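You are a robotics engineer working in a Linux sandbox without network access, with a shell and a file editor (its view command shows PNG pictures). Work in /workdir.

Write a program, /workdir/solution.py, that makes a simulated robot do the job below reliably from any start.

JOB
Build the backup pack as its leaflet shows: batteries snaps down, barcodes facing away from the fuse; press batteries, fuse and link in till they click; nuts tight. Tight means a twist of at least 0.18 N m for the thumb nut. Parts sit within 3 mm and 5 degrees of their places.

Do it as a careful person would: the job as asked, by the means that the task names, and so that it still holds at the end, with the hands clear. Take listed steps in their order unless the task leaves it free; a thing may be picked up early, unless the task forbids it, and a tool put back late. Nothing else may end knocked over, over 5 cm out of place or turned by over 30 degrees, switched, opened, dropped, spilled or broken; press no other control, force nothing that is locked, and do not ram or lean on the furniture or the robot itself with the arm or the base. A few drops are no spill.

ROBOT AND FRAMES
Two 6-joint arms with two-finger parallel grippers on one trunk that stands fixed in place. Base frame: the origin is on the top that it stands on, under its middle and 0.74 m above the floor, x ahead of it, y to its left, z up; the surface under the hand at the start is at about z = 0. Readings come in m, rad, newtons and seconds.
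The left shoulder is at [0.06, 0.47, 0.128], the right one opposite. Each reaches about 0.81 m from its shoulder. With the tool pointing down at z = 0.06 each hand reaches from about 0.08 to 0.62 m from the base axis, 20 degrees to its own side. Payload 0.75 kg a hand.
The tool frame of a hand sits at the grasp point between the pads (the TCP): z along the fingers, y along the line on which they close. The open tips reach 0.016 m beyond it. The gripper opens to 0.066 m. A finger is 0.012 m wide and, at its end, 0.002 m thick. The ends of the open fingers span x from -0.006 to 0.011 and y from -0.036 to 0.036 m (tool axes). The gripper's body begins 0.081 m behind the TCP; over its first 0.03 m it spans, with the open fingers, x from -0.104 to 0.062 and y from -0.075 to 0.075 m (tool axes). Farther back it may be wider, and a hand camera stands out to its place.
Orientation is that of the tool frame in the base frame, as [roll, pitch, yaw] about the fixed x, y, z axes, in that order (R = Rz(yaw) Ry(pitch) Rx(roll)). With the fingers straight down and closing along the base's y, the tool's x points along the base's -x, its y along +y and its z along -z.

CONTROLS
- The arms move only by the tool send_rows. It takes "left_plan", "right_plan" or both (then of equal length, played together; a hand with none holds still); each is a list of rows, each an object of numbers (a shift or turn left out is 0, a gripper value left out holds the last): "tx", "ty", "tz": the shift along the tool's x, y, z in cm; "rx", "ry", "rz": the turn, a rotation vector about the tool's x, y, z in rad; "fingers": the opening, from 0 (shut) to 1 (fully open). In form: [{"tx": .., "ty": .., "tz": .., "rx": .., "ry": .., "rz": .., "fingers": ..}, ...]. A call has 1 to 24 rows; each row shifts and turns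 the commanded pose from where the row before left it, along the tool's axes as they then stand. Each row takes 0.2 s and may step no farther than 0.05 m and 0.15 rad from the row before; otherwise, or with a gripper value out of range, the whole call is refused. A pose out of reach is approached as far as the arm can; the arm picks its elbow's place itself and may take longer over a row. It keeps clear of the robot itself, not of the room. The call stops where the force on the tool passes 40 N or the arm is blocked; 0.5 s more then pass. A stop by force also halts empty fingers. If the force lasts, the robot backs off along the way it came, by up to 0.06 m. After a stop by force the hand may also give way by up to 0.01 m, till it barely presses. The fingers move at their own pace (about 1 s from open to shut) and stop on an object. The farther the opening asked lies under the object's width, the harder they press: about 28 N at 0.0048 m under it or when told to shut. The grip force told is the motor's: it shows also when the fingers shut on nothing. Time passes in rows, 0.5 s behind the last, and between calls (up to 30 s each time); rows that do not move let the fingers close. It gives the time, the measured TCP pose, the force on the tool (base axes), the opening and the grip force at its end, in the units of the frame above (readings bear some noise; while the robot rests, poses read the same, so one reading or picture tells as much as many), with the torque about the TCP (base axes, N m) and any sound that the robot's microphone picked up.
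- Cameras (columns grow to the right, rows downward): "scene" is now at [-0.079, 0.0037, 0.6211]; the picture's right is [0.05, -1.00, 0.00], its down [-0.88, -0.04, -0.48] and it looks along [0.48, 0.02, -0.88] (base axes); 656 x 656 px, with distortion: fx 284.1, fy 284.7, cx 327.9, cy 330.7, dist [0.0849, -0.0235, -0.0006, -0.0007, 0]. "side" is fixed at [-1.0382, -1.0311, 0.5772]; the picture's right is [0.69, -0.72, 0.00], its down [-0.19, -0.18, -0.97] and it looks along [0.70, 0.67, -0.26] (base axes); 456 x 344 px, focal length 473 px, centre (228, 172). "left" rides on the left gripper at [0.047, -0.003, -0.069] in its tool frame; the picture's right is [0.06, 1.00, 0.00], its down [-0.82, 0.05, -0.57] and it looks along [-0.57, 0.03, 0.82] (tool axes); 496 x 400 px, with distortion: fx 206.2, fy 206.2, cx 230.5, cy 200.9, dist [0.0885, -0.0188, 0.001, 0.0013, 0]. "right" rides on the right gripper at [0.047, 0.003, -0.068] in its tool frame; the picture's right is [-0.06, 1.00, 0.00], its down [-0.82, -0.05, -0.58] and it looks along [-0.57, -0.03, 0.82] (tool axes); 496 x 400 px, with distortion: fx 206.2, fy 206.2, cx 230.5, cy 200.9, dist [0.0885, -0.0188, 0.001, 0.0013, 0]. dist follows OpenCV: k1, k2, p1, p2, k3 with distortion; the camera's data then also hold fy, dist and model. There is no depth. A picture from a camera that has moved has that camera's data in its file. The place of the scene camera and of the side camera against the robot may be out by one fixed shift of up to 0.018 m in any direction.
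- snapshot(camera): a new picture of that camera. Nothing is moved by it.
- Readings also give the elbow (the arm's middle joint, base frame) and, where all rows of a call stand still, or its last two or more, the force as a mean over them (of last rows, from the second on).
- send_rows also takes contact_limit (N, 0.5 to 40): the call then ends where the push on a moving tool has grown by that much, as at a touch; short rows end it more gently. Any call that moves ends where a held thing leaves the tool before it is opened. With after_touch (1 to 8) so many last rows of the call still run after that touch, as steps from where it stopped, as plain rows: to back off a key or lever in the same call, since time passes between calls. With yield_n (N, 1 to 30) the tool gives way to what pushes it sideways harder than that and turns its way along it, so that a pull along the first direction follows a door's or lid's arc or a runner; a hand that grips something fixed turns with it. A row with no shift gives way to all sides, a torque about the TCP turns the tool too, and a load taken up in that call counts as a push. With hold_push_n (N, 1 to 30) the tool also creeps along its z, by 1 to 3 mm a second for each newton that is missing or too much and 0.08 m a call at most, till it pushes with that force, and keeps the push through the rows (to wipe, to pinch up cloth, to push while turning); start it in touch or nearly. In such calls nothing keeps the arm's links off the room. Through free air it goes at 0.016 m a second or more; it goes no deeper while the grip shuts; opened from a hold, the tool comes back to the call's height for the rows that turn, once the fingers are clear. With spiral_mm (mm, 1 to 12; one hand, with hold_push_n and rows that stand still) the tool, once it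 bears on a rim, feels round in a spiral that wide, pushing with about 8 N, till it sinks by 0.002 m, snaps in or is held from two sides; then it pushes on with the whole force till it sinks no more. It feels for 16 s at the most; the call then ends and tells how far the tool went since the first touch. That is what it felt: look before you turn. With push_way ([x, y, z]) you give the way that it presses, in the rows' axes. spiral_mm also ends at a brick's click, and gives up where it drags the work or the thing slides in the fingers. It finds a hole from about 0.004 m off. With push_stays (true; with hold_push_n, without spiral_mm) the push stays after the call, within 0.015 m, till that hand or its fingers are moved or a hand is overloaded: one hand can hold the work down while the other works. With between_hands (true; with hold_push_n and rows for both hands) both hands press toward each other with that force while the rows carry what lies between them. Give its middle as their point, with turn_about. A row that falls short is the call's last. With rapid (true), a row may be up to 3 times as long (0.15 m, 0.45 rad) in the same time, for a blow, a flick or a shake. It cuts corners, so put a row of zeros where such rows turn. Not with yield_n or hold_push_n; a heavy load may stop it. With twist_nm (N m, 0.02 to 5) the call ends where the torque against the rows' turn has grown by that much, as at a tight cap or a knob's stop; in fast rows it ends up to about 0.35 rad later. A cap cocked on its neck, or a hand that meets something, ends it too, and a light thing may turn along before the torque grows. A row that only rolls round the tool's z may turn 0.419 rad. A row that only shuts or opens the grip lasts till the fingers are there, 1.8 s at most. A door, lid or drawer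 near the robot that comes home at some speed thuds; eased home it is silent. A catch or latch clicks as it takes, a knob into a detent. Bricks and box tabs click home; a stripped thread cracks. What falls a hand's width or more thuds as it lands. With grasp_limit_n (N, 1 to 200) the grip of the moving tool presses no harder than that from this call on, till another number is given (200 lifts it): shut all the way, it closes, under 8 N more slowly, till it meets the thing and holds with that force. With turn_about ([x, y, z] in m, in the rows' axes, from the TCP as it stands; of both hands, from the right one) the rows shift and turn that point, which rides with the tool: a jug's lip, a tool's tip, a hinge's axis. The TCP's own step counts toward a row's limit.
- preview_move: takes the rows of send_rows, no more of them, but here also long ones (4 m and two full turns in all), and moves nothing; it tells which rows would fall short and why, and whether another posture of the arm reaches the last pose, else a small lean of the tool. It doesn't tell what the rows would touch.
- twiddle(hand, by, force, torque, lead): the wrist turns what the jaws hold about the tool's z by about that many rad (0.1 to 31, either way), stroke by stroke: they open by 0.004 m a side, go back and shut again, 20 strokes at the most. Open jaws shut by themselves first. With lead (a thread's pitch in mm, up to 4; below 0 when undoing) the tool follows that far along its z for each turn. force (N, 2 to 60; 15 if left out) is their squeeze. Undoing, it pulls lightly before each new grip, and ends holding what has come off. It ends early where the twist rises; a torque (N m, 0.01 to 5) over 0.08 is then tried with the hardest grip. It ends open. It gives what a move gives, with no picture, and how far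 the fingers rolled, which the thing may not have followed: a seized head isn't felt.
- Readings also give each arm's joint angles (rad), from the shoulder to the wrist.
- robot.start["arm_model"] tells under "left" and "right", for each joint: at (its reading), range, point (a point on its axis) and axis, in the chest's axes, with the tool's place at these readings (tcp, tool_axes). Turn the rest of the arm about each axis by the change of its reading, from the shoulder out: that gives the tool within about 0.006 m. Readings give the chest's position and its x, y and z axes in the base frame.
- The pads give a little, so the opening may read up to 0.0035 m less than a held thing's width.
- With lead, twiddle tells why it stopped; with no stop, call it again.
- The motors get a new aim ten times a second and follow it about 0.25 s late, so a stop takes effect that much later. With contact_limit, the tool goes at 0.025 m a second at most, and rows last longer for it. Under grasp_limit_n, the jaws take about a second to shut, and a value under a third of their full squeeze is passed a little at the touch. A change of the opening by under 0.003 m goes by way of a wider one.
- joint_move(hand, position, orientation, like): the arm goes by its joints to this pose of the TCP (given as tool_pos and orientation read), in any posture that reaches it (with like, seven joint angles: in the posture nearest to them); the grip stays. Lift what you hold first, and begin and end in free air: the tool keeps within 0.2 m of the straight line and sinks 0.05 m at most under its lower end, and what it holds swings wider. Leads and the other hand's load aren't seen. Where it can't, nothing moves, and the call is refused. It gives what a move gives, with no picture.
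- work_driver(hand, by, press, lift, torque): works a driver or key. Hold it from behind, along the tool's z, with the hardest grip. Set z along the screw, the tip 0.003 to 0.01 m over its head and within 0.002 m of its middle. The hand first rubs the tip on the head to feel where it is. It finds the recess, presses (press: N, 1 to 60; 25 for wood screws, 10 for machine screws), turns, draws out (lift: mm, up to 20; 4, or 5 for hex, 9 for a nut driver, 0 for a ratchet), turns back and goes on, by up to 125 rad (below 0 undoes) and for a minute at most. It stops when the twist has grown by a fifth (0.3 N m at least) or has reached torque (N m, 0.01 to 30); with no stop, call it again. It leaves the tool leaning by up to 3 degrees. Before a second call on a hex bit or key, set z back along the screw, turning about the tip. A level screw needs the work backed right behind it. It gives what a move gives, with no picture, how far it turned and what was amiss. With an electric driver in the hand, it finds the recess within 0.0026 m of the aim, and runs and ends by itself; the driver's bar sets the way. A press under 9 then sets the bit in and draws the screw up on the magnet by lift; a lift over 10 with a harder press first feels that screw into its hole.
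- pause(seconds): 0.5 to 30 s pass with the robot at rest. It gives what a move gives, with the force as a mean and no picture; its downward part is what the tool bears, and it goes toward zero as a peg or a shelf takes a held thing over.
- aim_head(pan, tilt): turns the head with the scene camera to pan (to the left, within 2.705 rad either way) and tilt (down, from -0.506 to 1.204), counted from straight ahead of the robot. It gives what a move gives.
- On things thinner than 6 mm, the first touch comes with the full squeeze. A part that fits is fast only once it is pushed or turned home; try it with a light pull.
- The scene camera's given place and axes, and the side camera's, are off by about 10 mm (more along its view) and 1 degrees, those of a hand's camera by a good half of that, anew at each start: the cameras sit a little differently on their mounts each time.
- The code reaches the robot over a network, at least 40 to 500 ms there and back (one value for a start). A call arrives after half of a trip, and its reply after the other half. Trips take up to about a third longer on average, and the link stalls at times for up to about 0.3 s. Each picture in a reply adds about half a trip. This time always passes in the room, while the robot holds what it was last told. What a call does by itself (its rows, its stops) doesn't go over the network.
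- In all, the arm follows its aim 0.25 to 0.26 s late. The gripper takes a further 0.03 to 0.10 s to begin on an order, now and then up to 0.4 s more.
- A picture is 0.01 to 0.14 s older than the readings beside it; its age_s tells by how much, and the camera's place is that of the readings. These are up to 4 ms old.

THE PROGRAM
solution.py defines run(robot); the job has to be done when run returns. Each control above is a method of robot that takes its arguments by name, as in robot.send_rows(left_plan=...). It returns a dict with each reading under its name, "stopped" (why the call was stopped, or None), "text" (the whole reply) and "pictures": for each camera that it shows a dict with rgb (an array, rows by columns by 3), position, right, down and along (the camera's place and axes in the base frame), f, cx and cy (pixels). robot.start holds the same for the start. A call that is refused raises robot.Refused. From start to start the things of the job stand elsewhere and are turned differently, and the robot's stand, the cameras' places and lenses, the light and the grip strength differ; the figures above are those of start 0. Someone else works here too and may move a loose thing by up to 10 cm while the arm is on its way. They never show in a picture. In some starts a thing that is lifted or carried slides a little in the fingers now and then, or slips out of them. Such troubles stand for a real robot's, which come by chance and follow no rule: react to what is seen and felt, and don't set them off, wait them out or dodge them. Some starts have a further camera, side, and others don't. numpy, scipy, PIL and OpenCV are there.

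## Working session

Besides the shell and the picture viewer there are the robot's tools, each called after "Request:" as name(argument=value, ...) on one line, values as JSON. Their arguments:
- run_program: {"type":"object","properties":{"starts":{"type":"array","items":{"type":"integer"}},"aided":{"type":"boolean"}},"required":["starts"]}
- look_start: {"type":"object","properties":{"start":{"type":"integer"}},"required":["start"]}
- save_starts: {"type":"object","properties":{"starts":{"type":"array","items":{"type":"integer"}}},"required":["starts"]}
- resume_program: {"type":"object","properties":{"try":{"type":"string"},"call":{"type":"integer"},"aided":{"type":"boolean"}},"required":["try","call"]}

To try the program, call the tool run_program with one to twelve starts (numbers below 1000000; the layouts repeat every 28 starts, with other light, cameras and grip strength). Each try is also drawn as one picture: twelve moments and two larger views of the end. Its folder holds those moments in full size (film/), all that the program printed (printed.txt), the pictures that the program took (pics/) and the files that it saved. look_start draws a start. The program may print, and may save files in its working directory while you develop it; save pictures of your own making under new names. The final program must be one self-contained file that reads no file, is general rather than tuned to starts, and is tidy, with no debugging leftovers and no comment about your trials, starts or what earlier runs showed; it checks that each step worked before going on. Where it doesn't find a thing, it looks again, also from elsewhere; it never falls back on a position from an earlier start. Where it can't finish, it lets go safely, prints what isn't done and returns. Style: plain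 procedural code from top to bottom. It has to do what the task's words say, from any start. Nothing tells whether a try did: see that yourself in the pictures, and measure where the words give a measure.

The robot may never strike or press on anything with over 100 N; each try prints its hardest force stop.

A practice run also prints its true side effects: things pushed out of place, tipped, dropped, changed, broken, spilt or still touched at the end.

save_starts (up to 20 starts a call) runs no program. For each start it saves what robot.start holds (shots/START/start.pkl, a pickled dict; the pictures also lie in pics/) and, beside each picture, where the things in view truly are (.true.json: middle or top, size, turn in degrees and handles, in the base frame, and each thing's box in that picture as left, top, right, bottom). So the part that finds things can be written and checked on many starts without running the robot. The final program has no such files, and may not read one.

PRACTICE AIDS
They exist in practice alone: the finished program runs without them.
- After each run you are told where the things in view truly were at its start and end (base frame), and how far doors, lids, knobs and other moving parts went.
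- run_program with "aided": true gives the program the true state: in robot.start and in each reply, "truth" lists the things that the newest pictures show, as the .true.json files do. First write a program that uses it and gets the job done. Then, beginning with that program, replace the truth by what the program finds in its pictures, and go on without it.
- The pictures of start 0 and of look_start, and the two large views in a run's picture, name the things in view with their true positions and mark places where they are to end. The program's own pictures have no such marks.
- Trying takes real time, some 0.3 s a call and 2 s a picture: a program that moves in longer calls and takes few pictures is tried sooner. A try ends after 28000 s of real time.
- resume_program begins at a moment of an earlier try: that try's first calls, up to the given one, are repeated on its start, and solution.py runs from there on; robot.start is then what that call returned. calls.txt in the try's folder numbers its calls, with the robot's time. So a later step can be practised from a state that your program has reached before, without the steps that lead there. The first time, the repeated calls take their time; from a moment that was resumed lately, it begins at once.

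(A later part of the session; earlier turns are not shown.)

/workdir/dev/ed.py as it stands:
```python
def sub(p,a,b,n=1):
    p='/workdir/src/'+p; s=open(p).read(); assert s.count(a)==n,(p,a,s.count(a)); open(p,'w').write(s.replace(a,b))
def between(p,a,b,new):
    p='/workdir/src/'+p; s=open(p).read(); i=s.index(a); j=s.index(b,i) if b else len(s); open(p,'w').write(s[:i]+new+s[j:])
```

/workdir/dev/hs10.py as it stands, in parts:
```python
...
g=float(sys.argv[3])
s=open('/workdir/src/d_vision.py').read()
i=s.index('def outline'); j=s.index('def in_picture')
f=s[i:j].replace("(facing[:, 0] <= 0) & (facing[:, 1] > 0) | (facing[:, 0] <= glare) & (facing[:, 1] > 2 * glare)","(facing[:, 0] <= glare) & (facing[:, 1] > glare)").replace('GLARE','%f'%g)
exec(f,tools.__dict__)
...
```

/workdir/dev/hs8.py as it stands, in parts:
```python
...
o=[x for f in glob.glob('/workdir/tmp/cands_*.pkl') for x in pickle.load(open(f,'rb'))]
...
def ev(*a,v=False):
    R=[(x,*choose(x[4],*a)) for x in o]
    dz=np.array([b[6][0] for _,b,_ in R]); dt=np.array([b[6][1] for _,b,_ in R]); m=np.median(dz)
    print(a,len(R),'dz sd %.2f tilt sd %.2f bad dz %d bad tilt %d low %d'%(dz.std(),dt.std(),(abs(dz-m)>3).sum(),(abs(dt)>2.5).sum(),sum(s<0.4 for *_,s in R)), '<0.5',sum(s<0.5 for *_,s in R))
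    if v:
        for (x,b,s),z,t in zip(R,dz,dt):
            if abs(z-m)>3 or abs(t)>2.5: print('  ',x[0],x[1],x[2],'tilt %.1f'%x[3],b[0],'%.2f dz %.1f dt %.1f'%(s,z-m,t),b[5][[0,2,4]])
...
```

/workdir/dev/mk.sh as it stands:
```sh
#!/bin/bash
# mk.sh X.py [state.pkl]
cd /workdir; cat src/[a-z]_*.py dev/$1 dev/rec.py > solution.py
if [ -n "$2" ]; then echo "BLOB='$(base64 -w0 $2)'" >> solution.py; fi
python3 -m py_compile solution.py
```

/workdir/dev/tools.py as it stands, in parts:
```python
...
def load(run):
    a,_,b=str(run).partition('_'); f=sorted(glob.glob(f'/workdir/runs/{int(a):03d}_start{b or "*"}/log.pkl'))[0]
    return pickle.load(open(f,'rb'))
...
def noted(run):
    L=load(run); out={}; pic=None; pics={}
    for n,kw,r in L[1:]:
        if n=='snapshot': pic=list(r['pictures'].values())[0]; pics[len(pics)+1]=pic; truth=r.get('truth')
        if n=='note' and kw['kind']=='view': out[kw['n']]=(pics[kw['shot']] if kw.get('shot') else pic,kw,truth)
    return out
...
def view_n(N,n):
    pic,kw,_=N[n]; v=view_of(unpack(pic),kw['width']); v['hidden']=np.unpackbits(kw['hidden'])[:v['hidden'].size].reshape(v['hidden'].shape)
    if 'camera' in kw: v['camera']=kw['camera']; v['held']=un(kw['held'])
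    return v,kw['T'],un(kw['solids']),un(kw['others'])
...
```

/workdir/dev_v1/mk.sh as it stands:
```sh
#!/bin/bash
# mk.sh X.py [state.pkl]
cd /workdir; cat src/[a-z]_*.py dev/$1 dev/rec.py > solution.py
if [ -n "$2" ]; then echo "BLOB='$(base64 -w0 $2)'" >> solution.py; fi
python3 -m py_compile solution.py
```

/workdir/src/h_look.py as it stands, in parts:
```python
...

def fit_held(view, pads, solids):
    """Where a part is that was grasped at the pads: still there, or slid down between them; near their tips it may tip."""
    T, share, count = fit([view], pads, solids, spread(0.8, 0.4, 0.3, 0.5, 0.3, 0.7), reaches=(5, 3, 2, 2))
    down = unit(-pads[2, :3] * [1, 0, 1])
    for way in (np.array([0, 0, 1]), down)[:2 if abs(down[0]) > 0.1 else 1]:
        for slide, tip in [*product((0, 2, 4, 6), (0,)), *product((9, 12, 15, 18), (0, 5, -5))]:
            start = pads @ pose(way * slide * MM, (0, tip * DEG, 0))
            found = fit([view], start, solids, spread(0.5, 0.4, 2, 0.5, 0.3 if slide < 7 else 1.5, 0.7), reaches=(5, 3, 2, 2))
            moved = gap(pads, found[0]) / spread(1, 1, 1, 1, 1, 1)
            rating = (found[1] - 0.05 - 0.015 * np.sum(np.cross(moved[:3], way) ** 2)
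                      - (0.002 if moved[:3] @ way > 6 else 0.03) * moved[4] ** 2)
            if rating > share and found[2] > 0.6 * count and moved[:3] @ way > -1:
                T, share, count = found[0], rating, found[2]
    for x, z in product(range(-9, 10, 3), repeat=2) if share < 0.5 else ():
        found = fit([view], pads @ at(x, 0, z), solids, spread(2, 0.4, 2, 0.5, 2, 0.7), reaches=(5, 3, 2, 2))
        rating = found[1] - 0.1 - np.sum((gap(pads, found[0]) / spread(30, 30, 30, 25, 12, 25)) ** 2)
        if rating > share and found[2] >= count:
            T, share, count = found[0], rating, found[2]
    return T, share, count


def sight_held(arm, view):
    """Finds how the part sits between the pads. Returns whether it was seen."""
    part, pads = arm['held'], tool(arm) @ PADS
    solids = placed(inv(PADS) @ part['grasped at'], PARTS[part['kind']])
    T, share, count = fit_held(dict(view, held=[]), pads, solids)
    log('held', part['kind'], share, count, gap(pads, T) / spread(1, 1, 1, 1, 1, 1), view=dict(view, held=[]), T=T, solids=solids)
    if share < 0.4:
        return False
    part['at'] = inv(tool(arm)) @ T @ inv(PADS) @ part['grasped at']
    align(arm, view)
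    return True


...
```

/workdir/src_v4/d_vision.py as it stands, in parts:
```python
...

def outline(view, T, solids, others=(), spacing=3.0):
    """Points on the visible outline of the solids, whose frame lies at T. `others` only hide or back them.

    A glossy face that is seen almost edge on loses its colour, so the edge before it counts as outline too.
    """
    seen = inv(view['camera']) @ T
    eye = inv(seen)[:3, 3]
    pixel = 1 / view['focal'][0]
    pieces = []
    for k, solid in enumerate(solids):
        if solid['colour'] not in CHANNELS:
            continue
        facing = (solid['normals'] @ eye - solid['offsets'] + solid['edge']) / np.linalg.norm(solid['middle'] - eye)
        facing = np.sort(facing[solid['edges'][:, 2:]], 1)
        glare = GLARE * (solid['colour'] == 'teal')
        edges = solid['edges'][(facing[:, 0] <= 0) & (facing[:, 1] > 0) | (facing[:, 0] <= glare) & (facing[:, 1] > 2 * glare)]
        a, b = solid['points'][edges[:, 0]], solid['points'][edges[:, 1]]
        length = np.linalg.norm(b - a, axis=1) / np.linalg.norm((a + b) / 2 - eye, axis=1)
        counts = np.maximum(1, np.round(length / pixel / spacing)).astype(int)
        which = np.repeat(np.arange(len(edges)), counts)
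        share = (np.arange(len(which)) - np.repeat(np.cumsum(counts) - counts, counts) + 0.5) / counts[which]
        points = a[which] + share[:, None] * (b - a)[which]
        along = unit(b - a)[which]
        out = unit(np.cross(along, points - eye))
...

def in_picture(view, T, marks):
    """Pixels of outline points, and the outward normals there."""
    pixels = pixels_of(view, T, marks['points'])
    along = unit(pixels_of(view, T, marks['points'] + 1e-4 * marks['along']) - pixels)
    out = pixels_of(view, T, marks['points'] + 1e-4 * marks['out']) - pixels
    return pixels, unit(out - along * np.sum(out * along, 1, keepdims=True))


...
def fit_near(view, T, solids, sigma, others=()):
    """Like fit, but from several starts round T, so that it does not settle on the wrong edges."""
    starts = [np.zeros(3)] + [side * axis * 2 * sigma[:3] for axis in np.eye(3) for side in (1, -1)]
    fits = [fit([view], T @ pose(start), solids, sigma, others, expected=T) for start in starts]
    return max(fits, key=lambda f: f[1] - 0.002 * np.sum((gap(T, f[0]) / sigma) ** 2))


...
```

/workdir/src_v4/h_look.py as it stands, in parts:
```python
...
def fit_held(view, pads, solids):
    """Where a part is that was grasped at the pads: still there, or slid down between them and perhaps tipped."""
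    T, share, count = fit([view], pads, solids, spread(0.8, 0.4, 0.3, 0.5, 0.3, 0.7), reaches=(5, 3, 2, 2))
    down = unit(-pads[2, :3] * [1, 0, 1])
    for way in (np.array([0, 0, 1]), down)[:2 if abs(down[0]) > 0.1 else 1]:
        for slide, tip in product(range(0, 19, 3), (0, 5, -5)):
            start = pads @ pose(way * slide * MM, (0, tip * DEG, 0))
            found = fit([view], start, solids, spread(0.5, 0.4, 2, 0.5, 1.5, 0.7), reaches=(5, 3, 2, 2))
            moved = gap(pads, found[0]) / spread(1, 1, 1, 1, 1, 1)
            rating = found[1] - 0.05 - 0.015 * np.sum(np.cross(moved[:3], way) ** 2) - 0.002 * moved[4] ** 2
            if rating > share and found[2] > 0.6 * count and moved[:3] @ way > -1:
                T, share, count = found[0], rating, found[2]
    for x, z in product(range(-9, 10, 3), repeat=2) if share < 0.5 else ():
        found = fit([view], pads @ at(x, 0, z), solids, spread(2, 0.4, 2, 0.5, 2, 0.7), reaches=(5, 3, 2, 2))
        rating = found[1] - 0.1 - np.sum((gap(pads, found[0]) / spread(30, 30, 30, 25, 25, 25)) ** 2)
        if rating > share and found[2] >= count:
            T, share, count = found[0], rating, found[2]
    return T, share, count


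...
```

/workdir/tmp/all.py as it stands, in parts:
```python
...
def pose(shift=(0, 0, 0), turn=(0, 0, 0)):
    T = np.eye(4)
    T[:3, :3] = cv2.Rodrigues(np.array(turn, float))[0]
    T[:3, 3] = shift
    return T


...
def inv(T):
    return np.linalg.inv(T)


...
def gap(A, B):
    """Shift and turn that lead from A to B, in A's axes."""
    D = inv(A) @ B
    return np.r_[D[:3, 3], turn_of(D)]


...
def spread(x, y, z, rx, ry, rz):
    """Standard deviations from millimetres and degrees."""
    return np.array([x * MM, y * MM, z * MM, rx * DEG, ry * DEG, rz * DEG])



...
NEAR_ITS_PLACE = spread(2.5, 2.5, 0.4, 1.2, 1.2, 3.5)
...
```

```bash
cd /workdir/dev; cat > hs14.py <<'EOF'
import tools,sys
from tools import *
s=open('/workdir/src/d_vision.py').read()
i=s.index('def outline'); j=s.index('def in_picture')
old=s[i:j]
new=old.replace("(facing[:, 0] <= 0) & (facing[:, 1] > 0) | (facing[:, 0] <= glare) & (facing[:, 1] > 2 * glare)","(facing[:, 0] <= glare) & (facing[:, 1] > glare)")
R=[]
for f in sorted(glob.glob('/workdir/runs/039_start*'))[int(sys.argv[1])::2]:
    N=noted('39_'+f.split('start')[1])
    for n,(pic,kw,tr) in N.items():
        w=kw['what']
        if w[0]=='part' and w[1]=='battery':
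            v,T,so,ot=view_n(N,n); g=w[5]*spread(1,1,1,1,1,1); mid=T@inv(pose(g[:3],g[3:]))
            r=[]
            for code in (old,new):
                exec(code,tools.__dict__)
                T2,sh,c=tools.fit_near(v,mid,so,NEAR_ITS_PLACE,ot); r.append((T2,sh,c))
            R.append((f[-8:],n,r[0][1],r[1][1],r[0][2],r[1][2],*gap(r[0][0],r[1][0])/spread(1,1,1,1,1,1)))
A=np.array([r[2:] for r in R]); print(len(A),'mean',A.mean(0),'\nsd',A.std(0),'\nmin',A.min(0))
for r,a in zip(R,A):
    if abs(a[4:6]).max()>0.9 or a[1]<0.45: print(r[:2],a)
EOF
python3 hs14.py 0 > ../tmp/a.txt & python3 hs14.py 1; wait; cat ../tmp/a.txt
```

```text
190 mean [ 0.84  0.85 40.64 36.34 -0.   -0.    0.    0.   -0.   -0.01] 
sd [ 0.18  0.18 16.26 13.21  0.05  0.07  0.01  0.12  0.11  0.23] 
min [ 0.    0.    0.    0.   -0.3  -0.33 -0.07 -0.53 -0.5  -1.14]
('start126', 40) [0. 0. 0. 0. 0. 0. 0. 0. 0. 0.]
('start126', 43) [0. 0. 0. 0. 0. 0. 0. 0. 0. 0.]
('start126', 63) [ 0.4  0.4  5.   5.   0.   0.   0.  -0.  -0.   0. ]
('start131', 45) [0. 0. 0. 0. 0. 0. 0. 0. 0. 0.]
('start139', 42) [0. 0. 0. 0. 0. 0. 0. 0. 0. 0.]
185 mean [ 0.88  0.89 42.52 37.79 -0.    0.    0.    0.03  0.   -0.03] 
sd [ 0.16  0.16 16.4  13.5   0.06  0.08  0.    0.14  0.12  0.22] 
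min [ 0.    0.    0.    0.   -0.32 -0.36 -0.04 -0.36 -0.47 -1.1 ]
('start124', 40) [0. 0. 0. 0. 0. 0. 0. 0. 0. 0.]
('start124', 43) [0. 0. 0. 0. 0. 0. 0. 0. 0. 0.]
('start138', 26) [0. 0. 0. 0. 0. 0. 0. 0. 0. 0.]
```

```bash
cd /workdir/dev; cat > hs13.py <<'EOF'
import hs8
from hs8 import *
rest=[x for x in hs8.o if x[2]!='battery']
hs8.o[:]=rest+[x for f in glob.glob('/workdir/tmp/gl0.2_*.pkl') for x in pickle.load(open(f,'rb'))]
for tp in (0.002,0.004,0.006,0.01): ev(None,0.05,tp); ev(0.05,0.05,tp)
EOF
python3 hs13.py; grep -n -B3 -A8 '\[040\]' ../runs/039_start126/log.txt | cut -c1-200
```

```text
(None, 0.05, 0.002) 458 dz sd 1.15 tilt sd 1.18 bad dz 9 bad tilt 30 low 7 <0.5 13
(0.05, 0.05, 0.002) 458 dz sd 1.15 tilt sd 1.18 bad dz 9 bad tilt 30 low 7 <0.5 13
(None, 0.05, 0.004) 458 dz sd 1.12 tilt sd 1.03 bad dz 8 bad tilt 23 low 7 <0.5 13
(0.05, 0.05, 0.004) 458 dz sd 1.11 tilt sd 1.02 bad dz 8 bad tilt 23 low 7 <0.5 13
(None, 0.05, 0.006) 458 dz sd 1.12 tilt sd 0.99 bad dz 7 bad tilt 21 low 7 <0.5 13
(0.05, 0.05, 0.006) 458 dz sd 1.11 tilt sd 0.98 bad dz 7 bad tilt 21 low 7 <0.5 13
(None, 0.05, 0.01) 458 dz sd 1.15 tilt sd 0.94 bad dz 9 bad tilt 18 low 7 <0.5 14
(0.05, 0.05, 0.01) 458 dz sd 1.14 tilt sd 0.94 bad dz 9 bad tilt 18 low 7 <0.5 14
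54-  49   81.0 [038] sight battery board 0.696 218 [ 0.31 -0.23  0.34  0.08 -0.2  -0.06] unlike 0.128
55-  49   81.0 [039] part battery 0.756 37 0.858 [-0.07  0.02 -0.    0.08  0.03  0.33]
56-  49   81.0  barcode -0.404 [0.23 0.29] 0.782
57:  49   81.0 [040] part battery 0.0 0 0.444 [0. 0. 0. 0. 0. 0.]
58-  49   81.0 [041] part battery 0.764 19 0.85 [ 0.09  0.35 -0.    0.   -0.32  0.57]
59-  49   81.0 [042] part battery 0.846 48 0.843 [ 0.3   0.09 -0.01  0.12 -0.61  1.06]
60-  49   81.0 [043] part battery 0.0 0 0.373 [0. 0. 0. 0. 0. 0.]
61-  49   81.0  plan battery left total 5.731 first 5.731 base seat [-44.   41.1  22. ] w 26.1 36.1 tip [ 0.   -0.39 37.03] lean 7.534 7.5
62-  51   85.1 [044] sight battery board 0.707 275 [-0.12 -0.01  0.55  0.44  0.3   0.09] unlike 0.102
63-  51   85.1 [045] part battery 0.974 59 0.905 [ 0.05 -0.18 -0.05 -0.2   0.18 -0.16]
64-  51   85.1  barcode -0.258 [0.22 0.37] 0.59
65-  52   87.2  settle [-1.45 -1.3  -1.32  0.2  -0.07  0.25]
```

```bash
cd /workdir; cp src_v4/h_look.py /tmp/h4.py; cd dev; python3 - <<'EOF'
from ed import *
s=open('/tmp/h4.py').read()
i=s.index('def fit_held'); j=s.index('def sight_held')
between('h_look.py','def fit_held','def sight_held',s[i:j].replace('0.002 * moved[4]','0.006 * moved[4]'))
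sub('d_vision.py',"edges = solid['edges'][(facing[:, 0] <= 0) & (facing[:, 1] > 0) | (facing[:, 0] <= glare) & (facing[:, 1] > 2 * glare)]","edges = solid['edges'][(facing[:, 0] <= glare) & (facing[:, 1] > glare)]")
sub('d_vision.py',"A glossy face that is seen almost edge on loses its colour, so the edge before it counts as outline too.","A glossy face that is seen almost edge on loses its colour, and so counts as turned away.")
EOF
cd ..; diff src/h_look.py src_v4/h_look.py; cat src/g_arm.py | sed -n 66,301p
```

```text
123c123
<             rating = found[1] - 0.05 - 0.015 * np.sum(np.cross(moved[:3], way) ** 2) - 0.006 * moved[4] ** 2
---
>             rating = found[1] - 0.05 - 0.015 * np.sum(np.cross(moved[:3], way) ** 2) - 0.002 * moved[4] ** 2


def wrist_of(hand, T):
    """The way from the shoulder to the wrist."""
    return T[..., :3, 3] - WRIST_TO_TOOL * T[..., :3, 2] - shoulder(hand)


def inverse(hand, T):
    """Joint angles for a tool pose or a stack of them; an arm that can't reach comes out stretched."""
    side = SIDE[hand]
    x, y, z = wrist_of(hand, T).T
    upper, kink = np.linalg.norm(UPPER_ARM), np.arctan2(*UPPER_ARM)
    bend = np.arccos(np.clip((x * x + y * y + z * z - upper ** 2 - FOREARM ** 2) / (2 * upper * FOREARM), -1, 1))
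    lean = np.arctan2(np.hypot(x, y), z) - np.arctan2(FOREARM * np.sin(bend), upper + FOREARM * np.cos(bend))
    swing = np.arctan2(y, x)
    forearm = Rotation.from_euler('ZY', np.stack([swing, lean + bend - np.pi / 2], -1)).inv().as_matrix()
    M = forearm @ T[..., :3, :3] @ about(1, -np.pi / 2)[:3, :3]
    return np.stack([side * swing, lean - kink, bend + kink, side * np.arctan2(M[..., 1, 0], -M[..., 2, 0]),
                     np.arccos(np.clip(M[..., 0, 0], -1, 1)), side * np.arctan2(M[..., 0, 1], M[..., 0, 2])], -1)


def leeway(hand, T):
    """How far (m) each of a stack of poses is from the robot's body and from the end of the arm's reach."""
    q = inverse(hand, T)
    reach = np.minimum(EASY_REACH - np.linalg.norm(wrist_of(hand, T), axis=1),
                       0.15 * np.minimum(q - JOINT_RANGES[:, 0], JOINT_RANGES[:, 1] - q).min(1))
    margins = [np.where(reach > 0, reach, reach - 0.01)]
    points = hand_points(T, FULL_OPENING)
    for x, y, radius, height in BODY:
        aside = np.hypot(points[..., 0] - x, points[..., 1] - y) - radius
        margins.append(np.maximum(aside, points[..., 2] - height).min(1))
    return np.min(margins, 0)


# ---------------------------------------------------------------- moving the arms

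# How far each joint gives under a torque (rad per N m).
GIVE = np.array([0, 1 / 300, 1 / 800, 0, 0, 0])


class Trouble(Exception):
    """A step that could not be done."""


def new_arm(robot, hand):
    arm = dict(robot=robot, hand=hand, learned=np.zeros((6, 2)), doubt=np.tile(np.eye(2) * 0.002 ** 2, (6, 1, 1)),
               fix=dict(shift=np.zeros(3), skew=np.eye(3)), fixes=[], held=None, heard='', parked=False)
    take_reading(arm, robot.start)
    lose_aim(arm)
    return arm


def take_reading(arm, reply):
    hand = arm['hand']
    arm['read'] = pose(reply[hand + '_tool_pos'])
    arm['read'][:3, :3] = Rotation.from_euler('xyz', reply[hand + '_orientation']).as_matrix()
    arm['joints'] = inverse(hand, arm['read'])
    arm['posture'] = list(reply[hand + '_joint angles'])
    arm['width'] = reply[hand + '_grip_width']
    arm['twist'] = reply[hand + '_moment'][2]
    arm['heard'] += str(reply.get('heard') or '')
    log_reply(arm, reply)


def as_true(fix, read):
    """Where the tool truly is at a reading. A fix holds the error that the hand's camera found."""
    T = read.copy()
    T[..., :3, 3] += fix['shift']
    T[..., :3, :3] = fix['skew'] @ read[..., :3, :3]
    return T


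def as_read(fix, T):
    return as_true(dict(shift=-fix['shift'], skew=fix['skew'].T), T)


def tool(arm):
    return as_true(arm['fix'], arm['read'])


def bands(arm, q):
    """Each joint's sag under the arm's weight, and half the width of its dead band (rad)."""
    droop = 0.052 * np.hypot(*wrist_of(arm['hand'], forward(arm['hand'], q))[:2]) - 0.0045
    sag = np.array([0, droop, 0.0085, 0, 0.0005, 0])
    slack = np.array([0.005, 0.0035 + 0.38 * abs(droop), 0.0075, 0.0015, 0.001, 0.0045])
    return sag + arm['learned'][:, 0], np.maximum(slack + arm['learned'][:, 1], 0)


def learn_bands(arm, before, way):
    """Refines each joint's sag and dead band from where it came to rest (a small Kalman filter)."""
    sag, slack = bands(arm, arm['joints'])
    surprise = arm['joints'] - inverse(arm['hand'], arm['aim']) - sag + way * slack
    moved = arm['joints'] - before
    touching = np.abs(surprise).max() > 0.02
    for j in range(6):
        arm['doubt'][j] += np.eye(2) * (0.0003 ** 2 + (0.003 * np.linalg.norm(moved[:3])) ** 2)
        if moved[j] * way[j] > 0.002 and not touching:
            H = np.array([1, -way[j]])
            gain = arm['doubt'][j] @ H / (H @ arm['doubt'][j] @ H + 0.0022 ** 2)
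            arm['learned'][j] = np.clip(arm['learned'][j] + gain * np.clip(surprise[j], -0.006, 0.006), -0.012, 0.012)
            arm['doubt'][j] -= np.outer(gain, H @ arm['doubt'][j])


def lose_aim(arm):
    """After a call that set the arm's aim by itself, takes it to be where the arm rests."""
    arm['aim'] = forward(arm['hand'], arm['joints'] - bands(arm, arm['joints'])[0])
    arm['aim known'] = False


def check_hold(arm):
    part = arm['held']
    if part and abs(arm['width'] - part['width']) > 0.003:
        arm['held'] = None
        part.update(on=None, near=tool(arm)[:3, 3], trying=None)
        grip(arm, part['opening'])
        raise Trouble(f"the {part['kind']} has slipped out of the fingers")


def regain_aim(arm):
    """In free air, gives the arm an aim that is known exactly."""
    lose_aim(arm)
    try:
        take_reading(arm, arm['robot'].joint_move(
            hand=arm['hand'], position=arm['aim'][:3, 3].tolist(), like=arm['posture'],
            orientation=Rotation.from_matrix(arm['aim'][:3, :3]).as_euler('xyz').tolist()))
    except arm['robot'].Refused:
        return
    arm['aim known'] = True
    check_hold(arm)


def send(arm, rows, **options):
    """Plays rows. Returns whether all of them ran."""
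    for first in range(0, len(rows), 24):
        reply = arm['robot'].send_rows(**{arm['hand'] + '_plan': rows[first:first + 24]}, **options)
        take_reading(arm, reply)
        cut_short = reply['stopped'] or 'short by' in reply['text'] or 'out of reach' in reply['text']
        if cut_short:
            lose_aim(arm)
        check_hold(arm)
        if cut_short:
            return False
    return True


def rows_through(arm, aims):
    """Rows that lead the arm's aim through these poses. They are rounded, as the robot would round them."""
    rows = []
    for aim in aims:
        while True:
            step = gap(arm['aim'], aim)
            size = max(np.linalg.norm(step[:3]) / 0.048, np.linalg.norm(step[3:]) / 0.145, 1.0)
            step = np.round(step / size, 4)
            rows.append(dict(zip(('tx', 'ty', 'tz', 'rx', 'ry', 'rz'), (step * [100, 100, 100, 1, 1, 1]).tolist())))
            arm['aim'] = arm['aim'] @ pose(step[:3], step[3:])
            if size == 1.0:
                break
    return rows


def line_through(arm, goals, stride):
    """Readings along straight lines through true poses, about `stride` apart. The wrist rolls the way it can."""
    hand, start, line = arm['hand'], arm['read'], []
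    for goal in as_read(arm['fix'], np.array(goals)):
        roll = SIDE[hand] * inverse(hand, np.array([start, goal]))[:, 5]
        A, B = start @ about(2, -roll[0]), goal @ about(2, -roll[1])
        way = gap(A, B)
        turn = np.linalg.norm(way[3:] + [0, 0, roll[1] - roll[0]])
        count = int(max(np.linalg.norm(way[:3]) / stride, turn / 0.125)) + 1
        line += [A @ pose(t * way[:3], t * way[3:]) @ about(2, roll[0] + t * (roll[1] - roll[0]))
                 for t in np.arange(1, count + 1) / count]
        start = goal
    return np.array(line)


def move(arm, *goals, stride=0.03, opening=None, push=None):
    """Moves the tool through true poses, leading each joint by its dead band. Returns whether it got there.

    With push (N) the tool is expected to meet something, and ends bearing down with that force.
    """
    hand = arm['hand']
    before = last = arm['joints']
    way = np.zeros(6)
    aims = []
    for q in inverse(hand, line_through(arm, goals, stride)):
        turning = np.abs(q - last) > 0.0008
        way = np.where(turning, np.sign(q - last), way)
        last = np.where(turning, q, last)
        sag, slack = bands(arm, q)
        aims.append(q - sag + way * slack)
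    if push:
        lever = np.array([forward(hand, q)[2, 3] - forward(hand, q + nudge)[2, 3] for nudge in np.eye(6) * 1e-4]) / 1e-4
        count = int(push / 4) + 1
        aims += [aims[-1] + GIVE * lever * push * (k + 1) / count for k in range(count)]
    rows = rows_through(arm, [forward(hand, q) for q in aims + aims[-1:]])
    if opening is not None:
        rows[len(rows) // 3]['fingers'] = min(opening / FULL_OPENING, 1.0)
    arm['parked'] = False
    done = send(arm, rows)
    if done and push is None and arm['aim known']:
        learn_bands(arm, before, way)
    return done


def grip(arm, opening, **options):
    send(arm, [dict(fingers=min(opening / FULL_OPENING, 1.0))], **options)


def roll_to(arm, angle, step, twist=None):
    """Rolls the tool round its own axis, to an angle of the wrist or till a twist. Returns whether it got there."""
    turn = angle - SIDE[arm['hand']] * inverse(arm['hand'], arm['aim'])[5]
    count = int(abs(turn) / step) + 1
    step = round(turn / count, 4)
    arm['aim'] = arm['aim'] @ about(2, step * count)
    return send(arm, [dict(rz=step)] * count, **(dict(twist_nm=twist) if twist else {}))


def rest_at(arm, T):
    """Aims the tool so that it bears on nothing when it is on the axis of T."""
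    hand = arm['hand']
    q = inverse(hand, as_read(arm['fix'], T))
    q -= bands(arm, q)[0]
    q[5] = inverse(hand, arm['aim'])[5]
    send(arm, rows_through(arm, [forward(hand, q)]))


def settle(arm, goal, within, stride=0.012):
    """Brings the tool to a pose, to within that much sideways if it can."""
    for _ in range(4):
        move(arm, goal, stride=stride)
        aside, miss = np.linalg.norm((tool(arm) - goal)[:2, 3]), gap(goal, tool(arm))
        log('settle', miss / spread(1, 1, 1, 1, 1, 1))
        if aside < within and abs(miss[5]) < 0.45 * DEG * within / MM:
            return
    if aside > within + 0.002 or np.linalg.norm(miss[3:]) > 3 * DEG:
        raise Trouble(f"the {arm['hand']} hand can't get to its place")
```

```bash
cd /workdir; cat src/k_job.py
```

```text
# ---------------------------------------------------------------- finding things

# Where the search for each stand begins.
SEARCH_FROM = {'base': (0.16, 0.0), 'battery board': (0.16, 0.28), 'parts board': (0.16, -0.24), 'leaflet': (0.3, 0.05)}


def survey(robot, world):
    """Parks the hands and finds the stands with the scene camera. Returns its picture, set right on the map."""
    for arm in world['arms']:
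        park(arm, world)
    view = scene_view(robot)
    for stand, (x, y) in SEARCH_FROM.items():
        before = world['surveyed'].get(stand, pose((x, y, 0), (0, 0, -90 * DEG)))
        found = find_stand(view, world, stand, before, 0.13)
        if found is None:
            found = find_stand(scene_view(robot), world, stand, before, 0.25)
        if found is None and stand not in world:
            raise Trouble(f'the {stand} is not in sight')
        if found is not None and (stand not in world or np.any(np.abs(gap(before, found)) > spread(5, 5, 5, 2, 2, 2))):
            world[stand] = found @ inv(before) @ world.get(stand, before)
            world['surveyed'][stand] = found
            for arm in world['arms']:
                arm['fixes'] = [fix for fix in arm['fixes'] if fix['stand'] != stand]
    solids = placed(inv(world['base']), surroundings(world, stands=WORK_STANDS))
    T = search(view, world['base'], solids, spread(15, 15, 15, 1.5, 1.5, 1.5), radius=0.012, yaws=(0,))[0]
    log('scene', gap(world['base'], T) / spread(1, 1, 1, 1, 1, 1), view=view, T=T, solids=solids)
    view['camera'] = world['base'] @ inv(T) @ view['camera']
    return view


def look_from(arm, world, stand, goal, in_front=()):
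    """A picture from a high pose, and whether the stand in it has shown where the camera truly is."""
    take_turn(arm, world)
    try:
        travel(arm, world, goal, FULL_OPENING)
    except Trouble as trouble:
        print(trouble)
    view = hand_view(arm)
    view['held'] = [dict(solid, colour='held') for solid in in_front]
    sure = sight_stand(arm, view, world, stand)
    return dict(view, held=[]), sure


def nearest_stand(world, spot):
    return min(WORK_STANDS, key=lambda stand: clearance(spot[None] * [1, 1, 0], placed(world[stand], STANDS[stand][:1]), 1.0)[0])


def examine(world, part, spot, guess=None):
    """Looks at a spot from several sides for a lost part. Returns whether it was found."""
    stand, kind = nearest_stand(world, spot), part['kind']
    arm, goals = viewpoints(world, world['arms'], spot, 4)
    looks = [look_from(arm, world, stand, goal, [] if guess is None else placed(guess, PARTS[kind]))
             for goal in sorted(goals, key=lambda T: inverse(arm['hand'], T)[5])]
    views = [view for view, sure in looks if sure] or [view for view, _ in looks[:1]]
    T = locate(views, kind, surroundings(world), spot, [T for T in (guess, part['last at']) if T is not None])
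    if T is None:
        return False
    if kind in ROUND:
        upright = abs(T[2, 2]) > 0.995
        T = T @ about(2, -yaw_of(inv(world[stand]) @ T) * T[2, 2] if upright else -np.arctan2(T[2, 0], T[2, 1]))
    part.update(on=stand, at=inv(world[stand]) @ T, votes=0)
    for view in views:
        check_barcode(view, world, part)
    log('FOUND', kind, stand, (T @ MIDDLES[kind])[:3, 3] / MM, T[:3, 2], truth_of(arm, part))
    return True


def new_spots(view, world, part, tried):
    """Places in a picture where a lost part may lie, the nearest to where it was lost first."""
    spots = [places[0] for _, places in patches(view, part['kind'], surroundings(world))
             if all(np.linalg.norm(places - other, axis=1).min() > 0.025 for other in tried)]
    spots = [spot for spot in spots if np.linalg.norm((spot - part['near'])[:2]) < 0.4]
    log('spots', [(spot / MM).round() for spot in spots], view=view)
    return sorted(spots, key=lambda spot: np.linalg.norm(spot - part['near']))[:2]


def find_part(robot, world, part):
    """Looks for a lost part with the scene camera, then all over with the hands' cameras. Returns whether found."""
    view = survey(robot, world)
    if part['kind'] == 'plate':
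        guess = plate_guess(view, surroundings(world), part['near'])
        if examine(world, part, (guess @ MIDDLES['plate'])[:3, 3], guess):
            return True
    over = [part['near'] * [1, 1, 0]] + [(world[stand] @ at(x, y))[:3, 3] for stand in WORK_STANDS
                                         for x in (-80, 80) for y in (-70, 70)]
    over.sort(key=lambda spot: np.linalg.norm(spot - part['near']))
    tried = []
    while len(tried) < 12:
        for spot in new_spots(view, world, part, tried):
            tried.append(spot)
            if examine(world, part, spot):
                return True
        goals = []
        while over and not goals:
            stand = nearest_stand(world, over[0])
            arm, goals = viewpoints(world, world['arms'], over.pop(0), 1)
        if not goals:
            break
        view = look_from(arm, world, stand, goals[0])[0]
    print(f"the {part['kind']} is nowhere to be seen")
    return False


def map_neighbours(view, world, counts):
    """Sets the things round the base right on the map, where a hand's picture shows more of them than any before."""
    for stand in counts:
        solids = solids_of(world, stand)
        others = surroundings(world, stands=[other for other in WORK_STANDS if other != stand])
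        T, share, count = search(view, world[stand], solids, spread(10, 10, 0.3, 0.1, 0.1, 2), others, 0.02, (-2, 0, 2))
        log('map', stand, share, count, gap(world[stand], T) / spread(1, 1, 1, 1, 1, 1), view=view, T=T, solids=solids, others=others)
        if share > 0.5 and count > counts[stand]:
            world[stand], counts[stand] = pose(T[:3, 3] * [1, 1, 0], (0, 0, yaw_of(T))), count


def get_to_know(world):
    """Lets each hand's camera see the stands that it works on."""
    left, right = world['arms']
    counts = {stand: 50 for stand in STANDS if stand != 'base'}
    for arm, stand, x in ((right, 'base', 40), (right, 'base', 130), (right, 'parts board', 0),
                          (left, 'base', -30), (left, 'base', -130)):
        for goal in viewpoints(world, [arm], (world[stand] @ at(x, 0, 30))[:3, 3], 3)[1]:
            view, sure = look_from(arm, world, stand, goal)
            if sure and stand == 'base':
                map_neighbours(view, world, counts)
            if sure:
                break


def read_barcode(world, battery):
    """Looks at a battery till it is clear where its barcode is; reads those beside it too."""
    stand, T = battery['on'], place_of(world, battery)
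    arm, goals = viewpoints(world, world['arms'], (T @ MIDDLES['battery'])[:3, 3], 8)
    for goal in [goal for goal in goals if abs(faces_camera(goal @ arm['mount'], T)) > 0.28][:4]:
        view, sure = look_from(arm, world, stand, goal)
        for part in world['parts']:
            if sure and part['on'] == stand and part['kind'] == 'battery' and part['votes'] == 0:
                if sight_part(view, world, part, NEAR_ITS_PLACE):
                    check_barcode(view, world, part)
        if battery['votes']:
            return
    lose(world, battery, 'does not show its barcode')


# ---------------------------------------------------------------- the job

ATTEMPTS = 12


def in_seat(world, part, seat):
    """Whether a part stands in its seat, though perhaps not fully home."""
    D = inv(world['base'] @ seat) @ place_of(world, part)
    rim, depth = RIMS[part['kind']]
    return (np.hypot(*D[:2, 3]) < 0.003 and D[2, 3] < rim - depth / 2 and D[2, 2] > 0.97
            and (part['kind'] in ROUND or D[0, 0] > 0.97 or (part['kind'] != 'battery' and D[0, 0] < -0.97)))


def carry_once(world, part, seat):
    """Takes a part one carry nearer to its seat. Returns whether it is in it now, fast and as it should be."""
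    kind = part['kind']
    if kind == 'battery' and part['votes'] == 0:
        read_barcode(world, part)
    choice = plan(world, world['arms'], part, seat)
    part['stuck'] = 0 if choice else part['stuck'] + 1
    if choice is None:
        lose(world, part, 'lies where neither hand can take it')
    arm, grasp, place = choice
    take_turn(arm, world)
    begun = place['way'] == 'seat' and in_seat(world, part, seat) and not part['jammed']
    pick(arm, world, part, grasp)
    arm['heard'] = ''
    if begun:
        goal = world['base'] @ place['at'] @ inv(part['at'])
    else:
        part.update(clicked=False, jammed=False)
        move(arm, backed(tool(arm), 0.022), stride=0.008, push=0)
        injected(arm, world, part, place)
        if place['way'] != 'seat':
            put_down(arm, world, place)
            return False
        goal = enter(arm, world, place)
    if kind == 'nut':
        screw_down(arm, world, place)
        return True
    (lay_on if kind == 'plate' else press_home)(arm, world, place, goal)
    view = hand_view(arm)
    if not (sight_stand(arm, view, world, 'base') and sight_part(view, world, part, spread(1, 1, 0.3, 1, 1, 1.5))):
        lose(world, part, 'is not seen in its place')
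    log('SEATED', kind, gap(place['at'], part['at']) / spread(1, 1, 1, 1, 1, 1), truth_of(arm, part))
    return check_barcode(view, world, part) and in_seat(world, part, seat)


def free_hand(arm, world):
    """Puts down what a hand holds, on the rest that is easiest to get to."""
    part = arm['held']
    room = room_of(world)
    rests = [rest for way in ('upright', 'lying', 'as it is') for rest in rests_for(world, part, room['solids'], way)]
    goals = np.array([world[rest['stand']] @ rest['at'] @ inv(part['at']) for rest in rests])
    costs = hand_costs(arm, goals, np.full(len(goals), part['opening']), room, load=0.008)
    costs += [5 * (rest['way'] != 'upright') for rest in rests]
    for k in np.argsort(costs)[:3]:
        try:
            if arm['held'] and np.isfinite(costs[k]):
                put_down(arm, world, rests[k], unsure=True)
        except Trouble as trouble:
            print(trouble)
    if arm['held']:
        travel(arm, world, in_the_open(arm, world, tool(arm)))
        send(arm, rows_through(arm, [raised(arm['aim'], -0.11)]), contact_limit=6)
        arm['held'] = None
        part.update(on=None, near=tool(arm)[:3, 3])
        grip(arm, part['opening'])


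def fit_part(robot, world, part, seat):
    """Gets a part into its seat, looking again and beginning anew after each mishap. Returns whether it is there."""
    for _ in range(ATTEMPTS):
        try:
            for arm in world['arms']:
                if arm['held']:
                    survey(robot, world)
                    free_hand(arm, world)
            if part['stuck'] > 2 or (part['on'] is None and not find_part(robot, world, part)):
                break
            if carry_once(world, part, seat):
                return True
        except (Trouble, robot.Refused) as trouble:
            print(trouble)
            log('TROUBLE', trouble)
            if part['trying']:
                part['failures'].append(part['trying'])
                part['trying'] = None
    return False


def steps_of(world):
    """The leaflet's steps: what goes where on the base."""
    seats = ([('battery', at(x, y, DECK)) for x, y in SOCKETS] + [('clamp plate', at(0, STUDS[0][1], PLATE_SEAT))]
             + [('thumb nut', at(x, y, NUT_SEAT)) for x, y in STUDS]
             + [('fuse', at(*FUSE_SOCKET, DECK)), ('link', at(*LINK_SOCKET, DECK))])
    return [(name, part, seat) for part, (name, seat) in zip(world['parts'], seats)]


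def get_ready(robot, world):
    survey(robot, world)
    for arm in world['arms']:
        calibrate(arm)
    get_to_know(world)


def new_world(robot):
    return dict(arms=[new_arm(robot, hand) for hand in ('left', 'right')], surveyed={},
                parts=[{'kind': kind, 'on': stand, 'at': T, 'last at': None, 'trying': None, 'failures': [],
                        'votes': 0, 'clicked': False, 'jammed': False, 'stuck': 0}
                       for stand in STOCK for kind, T in STOCK[stand]])


def finish(world, steps):
    for arm in world['arms']:
        try:
            if arm['held']:
                free_hand(arm, world)
        except (Trouble, arm['robot'].Refused) as trouble:
            print(trouble)
        park(arm, world)
    print('Not done: ' + ', '.join(name for name, *_ in steps) if steps else 'The backup pack is built.')


def run(robot):
    world = new_world(robot)
    steps = steps_of(world)
    try:
        get_ready(robot, world)
        checkpoint(world, 'ready')
        while steps and fit_part(robot, world, *steps[0][1:]):
            steps.pop(0)
            checkpoint(world, 'step%d' % (11 - len(steps)))
    except (Trouble, robot.Refused) as trouble:
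        print(trouble)
    finish(world, steps)
```

```bash
cd /workdir; cat src/i_plan.py; cat dev/drop.py; cat dev/none.py
```

```text
# ---------------------------------------------------------------- choosing a hand and a grasp

STEEPEST_LEAN = 54 * DEG
# Ways to hold a part: the axis along which the fingers close, its width there, a cost,
# and places for the pads (mm aside and up), the better ones first.
GRIPS = {
    'battery': [(0, 26.1, 0, [(0, 33), (0, 40), (0, 26), (0, 14)]),
                (1, 16.9, 0.7, [(0, 33), (0, 40), (8, 39), (-8, 39), (0, 26), (0, 14)]),
                (2, 48.5, 2, [(0, 24)])],
    'plate': [(0, 59.6, 0, [(0, 12)]), (1, 13.5, 1.5, [(0, 12), (15, 12), (-15, 12)])],
    'nut': [(0, 27, 0, [(0, 7.5), (0, 10)]), (2, 14.9, 2, [(0, 7.5)])],
    'fuse': [(1, 13.9, 0, [(0, 21), (0, 27), (9, 25), (-9, 25)]), (0, 32, 0.5, [(0, 21), (0, 27)]),
             (2, 34, 2, [(0, 17)])],
    'link': [(0, 22, 0, [(0, 22), (0, 29)]), (2, 37, 2, [(0, 18.5)])],
}
# How far the fingertips go past the pads' height, how much wider than the part they open (mm), and a cost.
MANNERS = [(3, 10, 0), (3, 6, 1.5), (-1.5, 7, 2.5)]
# The grasp in which a nut turns on the tool's own axis.
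TURNING_GRASP = hand_at(0, 0, 3.5) @ at(3)
# Flat spots on the stands where a part can be put down and grasped anew (mm).
SPOTS = {'base': [(3, -44, DECK), (80, -40, DECK), (-82, -40, DECK)],
         'battery board': [(x, -52, BOARD_TOP) for x in (-60, 0, 60)],
         'parts board': [(0, 33, BOARD_TOP), (-77, 33, BOARD_TOP), (45, -32, BOARD_TOP)]}
COST_OF_A_CARRY = 5.0


def grasps_of(kind):
    """All grasps of a kind of part, each with the tool's pose in the part's frame."""
    grasps = []
    for yaw in range(0, 360, 45 if kind in ROUND else 180):
        if kind == 'nut':
            grasps.append((at(yaw=yaw) @ TURNING_GRASP, 27, 37, 0, True))
        for axis, width, cost, pads in GRIPS[kind]:
            closing = [np.eye(4), about(2, np.pi / 2), about(1, np.pi / 2)][axis]
            for (rank, (aside, up)), (depth, spare, extra) in product(enumerate(pads), MANNERS):
                grasps += [(at(aside, 0, up) @ closing @ hand_at(0, 0, 0, yaw, lean) @ at(z=depth), width,
                            min(width + spare, FULL_OPENING / MM), cost + 0.4 * rank + abs(aside) / 3 + extra, kind != 'nut')
                           for lean in np.arange(-180, 180, 7.5) if axis < 2 or yaw % 180 == 0]
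    poses, widths, openings, costs, for_seat = (np.array(column) for column in zip(*grasps))
    free = clearance(hand_points(poses, openings * MM), PARTS[kind], 0.005).min(1) > 0.002
    return dict(at=poses[free], width=widths[free] * MM, opening=openings[free] * MM, cost=costs[free],
                for_seat=for_seat[free])


GRASPS = {kind: grasps_of(kind) for kind in PARTS}


def backed(T, height):
    """Tool poses drawn up by a height, between the fingers' planes."""
    up = np.array([0, 0, 1]) - T[..., :3, 1] * T[..., 2:3, 1]
    T = T.copy()
    T[..., :3, 3] += up / up[..., 2:] * np.asarray(height)[..., None]
    return T


def aloft(T, height, load=1.0):
    """Tool poses drawn up till the hand, and a load whose lowest point is now at `load`, are above a height."""
    lowest = np.minimum(hand_points(T, FULL_OPENING)[..., 2].min(-1), load)
    return backed(T, np.maximum(height - lowest, 0))


def corners_of(kind, T):
    return np.concatenate([solid['points'] + sign * solid['edge'] * np.array([0, 0, 1])
                           for solid in placed(T, PARTS[kind][:2] + PARTS[kind][-1:]) for sign in (1, -1)])


def lean_of(T):
    return np.arccos(np.clip(-T[..., 2, 2], -1, 1))


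def clear_height(world):
    """The height at which a hand passes over everything; it is greater while a part is lost."""
    tops = [corners_of(part['kind'], part['at'])[:, 2].max() if part['on'] else 0.113
            for part in world['parts'] if part['on'] != 'hand']
    return max(*tops, 0.093) + 0.012


def room_of(world, but=None):
    """What a hand has to keep clear of: solids, points on their upper edges, and the height above them all."""
    solids = surroundings(world, but)
    points = edge_points(solids, 0.006)
    return dict(solids=solids, points=points[points[:, 2] > 0.028].astype(np.float32), height=clear_height(world))


def free_space(room, T, openings):
    """How far the hand is from everything, up to 0.016 m, in each of a stack of poses."""
    points = hand_points(T, openings)
    free = np.minimum(clearance(points, room['solids'], 0.016), points[..., 2]).min(1)
    edges = room['points'][np.linalg.norm(room['points'] - (T @ at(z=-100))[:, :3, 3].mean(0), axis=1) < 0.27]
    clear = np.flatnonzero(free > 0)
    if len(edges) and len(clear):
        inside = carry(inv(T[clear]).astype(np.float32), edges)
        free[clear] = np.minimum(free[clear], from_hand(inside, openings[clear, None].astype(np.float32)).min(1) + 0.001)
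    return free


def hand_costs(arm, goals, openings, room, load=1.0, spare=0.0):
    """How hard it is to bring a hand down to each of some poses (inf where it can't be done)."""
    costs = np.full(len(goals), np.inf)
    fix = nearest_fix(arm, pose(goals[:, :3, 3].mean(0)) @ at(yaw=-90) @ DOWN)[0]
    which = np.flatnonzero((lean_of(goals) < STEEPEST_LEAN) & (np.abs(goals[:, 2, 1]) < 0.5)
                           & (np.linalg.norm(wrist_of(arm['hand'], as_read(fix, goals)), axis=1) < EASY_REACH))
    if len(which) == 0:
        return costs
    margin = np.minimum(*(leeway(arm['hand'], as_read(fix, T))
                          for T in (goals[which], aloft(goals[which], room['height'], load))))
    which, margin = (values[margin > -0.006] for values in (which, margin))
    free = np.full(len(which), 0.01)
    for height in (0, 0.012, 0.03, 0.06):
        if len(which) == 0:
            return costs
        free = np.minimum(free, free_space(room, backed(goals[which], height), openings[which]) - spare)
        which, margin, free = (values[free > 0.001] for values in (which, margin, free))
    costs[which] = ((lean_of(goals[which]) / (35 * DEG)) ** 2 + (goals[which, 2, 1] / 0.25) ** 2
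                    + 3 * np.exp(-margin / 0.005) + 3 * np.exp((0.001 - free) / 0.0015))
    return costs


def rests_for(world, part, solids, way):
    """Free places on the stands where a part can be put down: 'upright', 'lying' on a side, or 'as it is'."""
    kind = part['kind']
    if kind == 'plate':
        return [dict(stand='parts board', at=STOCK['parts board'][0][1] @ at(yaw=yaw), way=way, cost=0.0)
                for yaw in (0, 180) if way == 'upright']
    turns = {'upright': [np.eye(4)], 'lying': [about(0, np.pi / 2), about(0, -np.pi / 2)][:1 + (kind == 'battery')],
             'as it is': [pose(turn=turn_of(part['last at'] if part['on'] == 'hand' else part['at']))]}[way]
    rests = []
    for stand, turn in product(SPOTS, turns):
        T = turn @ inv(MIDDLES[kind])
        T = raised(T, -corners_of(kind, T)[:, 2].min() + (way != 'upright' and kind == 'battery') * 0.0019)
        for spot, yaw in product(SPOTS[stand], range(0, 360, 45)):
            rest = at(*spot, yaw) @ T
            points = corners_of(kind, world[stand] @ rest) + [0, 0, 0.004]
            points = np.concatenate([points, (points + points.mean(0)) / 2])
            if clearance(points, solids, 0.005).min() > 0.0035:
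                rests.append(dict(stand=stand, at=rest, way=way, cost=0.0))
    return rests


def seats_for(part, seat):
    """A seat, and the same one turned where the part is alike that way round."""
    step = 45 if part['kind'] in ROUND else 360 if part['kind'] == 'battery' else 180
    return [dict(stand='base', at=seat @ at(yaw=yaw), way='seat', cost=1.5 * (yaw != 0 and part['kind'] != 'nut'))
            for yaw in range(0, 360, step)]


def grasp_costs(arm, world, part, place, room):
    """For each grasp of a part, how hard it is to take it from a place or put it there."""
    grasps = GRASPS[part['kind']]
    T = world[place['stand']] @ place['at']
    goals = T @ grasps['at']
    spare = -0.002 * part['stuck'] * (place['way'] == 'start')
    costs = hand_costs(arm, goals, grasps['opening'], room, corners_of(part['kind'], T)[:, 2].min(), spare)
    if place['way'] == 'seat':
        costs += np.where(grasps['for_seat'], 1.5 * (lean_of(goals) / (30 * DEG)) ** 4 + 0.2 * goals[:, 0, 0], np.inf)
    for hand, failed in part['failures']:
        unlike = np.linalg.norm((goals - failed)[:, :3] * [0.04, 0.04, 0.04, 1], axis=(1, 2))
        costs += 5 * (hand == arm['hand']) * np.exp(-(unlike / 0.02) ** 2)
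    return costs + grasps['cost'] / 2 + place['cost']


def plan(world, arms, part, seat):
    """The first carry of the easiest way to get a part to its seat: the arm, the grasp and where it goes.

    Where one grasp can't do it, the way leads over rests at which the part is grasped anew.
    Where no such way shows, the part is just taken to where there is room round it.
    """
    room = room_of(world, part)
    places = [dict(stand=part['on'], at=part['at'], way='start', cost=0.0)] + seats_for(part, seat)
    costs = np.zeros((0, len(arms) * len(GRASPS[part['kind']]['at'])), np.float32)
    for way, good_enough in ((None, 13), ('upright', 27), ('lying', 36), ('as it is', np.inf)):
        if way:
            places += rests_for(world, part, room['solids'], way)
        added = [np.concatenate([grasp_costs(arm, world, part, place, room) for arm in arms])
                 for place in places[len(costs):]]
        costs = np.concatenate([costs, np.reshape(added, (-1, costs.shape[1]))], dtype=np.float32)
        if not np.isfinite(costs[0].min()):
            return None
        carries = np.array([(costs[:, np.isfinite(row)] + row[np.isfinite(row)]).min(1, initial=np.inf) for row in costs])
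        carries += COST_OF_A_CARRY
        to_go = np.array([{'seat': 0, 'as it is': 60 - np.log1p(np.isfinite(row).sum())}.get(place['way'], np.inf)
                          for place, row in zip(places, costs)])
        for _ in range(4):
            to_go = np.minimum(to_go, (carries + to_go).min(1))
        if to_go[0] < good_enough:
            break
    else:
        return None
    goal = np.argmin(carries[0] + to_go)
    arm, k = divmod(np.argmin(costs[0] + costs[goal]), costs.shape[1] // len(arms))
    grasp = {name: values[k] for name, values in GRASPS[part['kind']].items()}
    log('plan', part['kind'], arms[arm]['hand'], 'total', to_go[0], 'first', carries[0, goal], places[goal]['stand'], places[goal]['way'], places[goal]['at'][:3, 3] / MM, 'w', grasp['width'] / MM, grasp['opening'] / MM, 'tip', (grasp['at'] @ FINGERTIPS)[:3, 3] / MM, 'lean', lean_of(place_of(world, part) @ grasp['at']) / DEG, lean_of(places[goal]['at'] @ grasp['at']) / DEG)
    return arms[arm], grasp, places[goal]


def viewpoints(world, arms, spot, count):
    """An arm, and poses in which its camera looks at a spot from different sides."""
    poses = [pose(spot) @ at(yaw=yaw_of(world['base']) / DEG + yaw) @ hand_at(0, -back, 0, 0, lean)
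             for yaw in range(0, 360, 30) for back in (35, 10, 60) for lean in (0, 15, -15, 30, -30)]
    room = room_of(world)
    poses = aloft(np.array(poses), room['height'])
    eyes = (poses @ arms[0]['mount'])[:, :3, 3]
    sights = unit(spot - eyes)
    askew = np.arccos(np.sum(sights * (poses @ arms[0]['mount'])[:, :3, 2], 1))
    options = []
    for arm in arms:
        costs = hand_costs(arm, poses, np.full(len(poses), FULL_OPENING), room, spare=0.006)
        costs += (askew / (25 * DEG)) ** 4 + ((np.arccos(-sights[:, 2]) - 25 * DEG) / (12 * DEG)) ** 2
        costs += 0.3 * (1 + poses[:, :3, 0] @ world['base'][:3, 1])
        chosen, total = [], 0.0
        while len(chosen) < count and np.isfinite(costs.min()):
            k = np.argmin(costs)
            chosen.append(poses[k])
            total += costs[k] - 20
            costs += 8 * np.exp(-(np.linalg.norm(sights - sights[k], axis=1) / 0.35) ** 2)
        options.append((total, arm, chosen))
    return min(options, key=lambda option: option[0])[1:]

# ---- experiment: lets go of parts on their way, to try the recovery ----
_RNG = None
_P = dict(battery=0.6, plate=0.7, nut=0.8, fuse=0.8, link=0.8)
def injected(arm, world, part, place):
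    global _RNG
    if _RNG is None: _RNG = np.random.default_rng(int(abs(world['base'][0, 3]) * 1e7) + _SEED)
    if part.get('dropped', 0) >= 1 or _RNG.random() > _P[part['kind']]:
        part['dropped'] = 1
        return
    part['dropped'] = 1
    goal = world[place['stand']] @ place['at'] @ inv(part['at'])
    up = highest(arm, world, tool(arm))
    goals = route(arm, world, up, highest(arm, world, goal))
    line = as_true(arm['fix'], line_through(arm, goals + [raised(goal, 0.03)], 0.01))
    k = int(_RNG.random() * len(line))
    move(arm, *line[:k + 1][::-3][::-1])
    arm['held'] = None
    part.update(on=None, near=tool(arm)[:3, 3])
    log('INJECTED', part['kind'], k, len(line), tool(arm)[:3, 3] / MM)
    grip(arm, part['opening'])
    raise Trouble('injected drop')

def run(robot):
    world = new_world(robot)
    steps = steps_of(world)
    get_ready(robot, world)
    checkpoint(world, 'ready')
    bad = []
    for n, step in enumerate(steps):
        if not fit_part(robot, world, *step[1:]):
            bad.append(step); log('GAVE UP', step[0])
            if step[0] == 'clamp plate': break
            step[1]['on'] = None
        checkpoint(world, 'step%d' % (n + 1))
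    finish(world, bad)
_SEED = 0
```

```bash
cd /workdir; cp -r src src_v5; dev/mk.sh drop.py; ls runs/039_start126; cat runs/039_start126/printed.txt; grep -il 'someone\|moved by' runs/*/*.txt | head
```

```text
calls.txt
film
film.png
log.pkl
log.txt
pics
printed.txt
solution.py
state_ready.pkl
state_step1.pkl
state_step10.pkl
state_step11.pkl
state_step2.pkl
state_step3.pkl
state_step4.pkl
state_step5.pkl
state_step6.pkl
state_step7.pkl
state_step8.pkl
state_step9.pkl
The backup pack is built.
```

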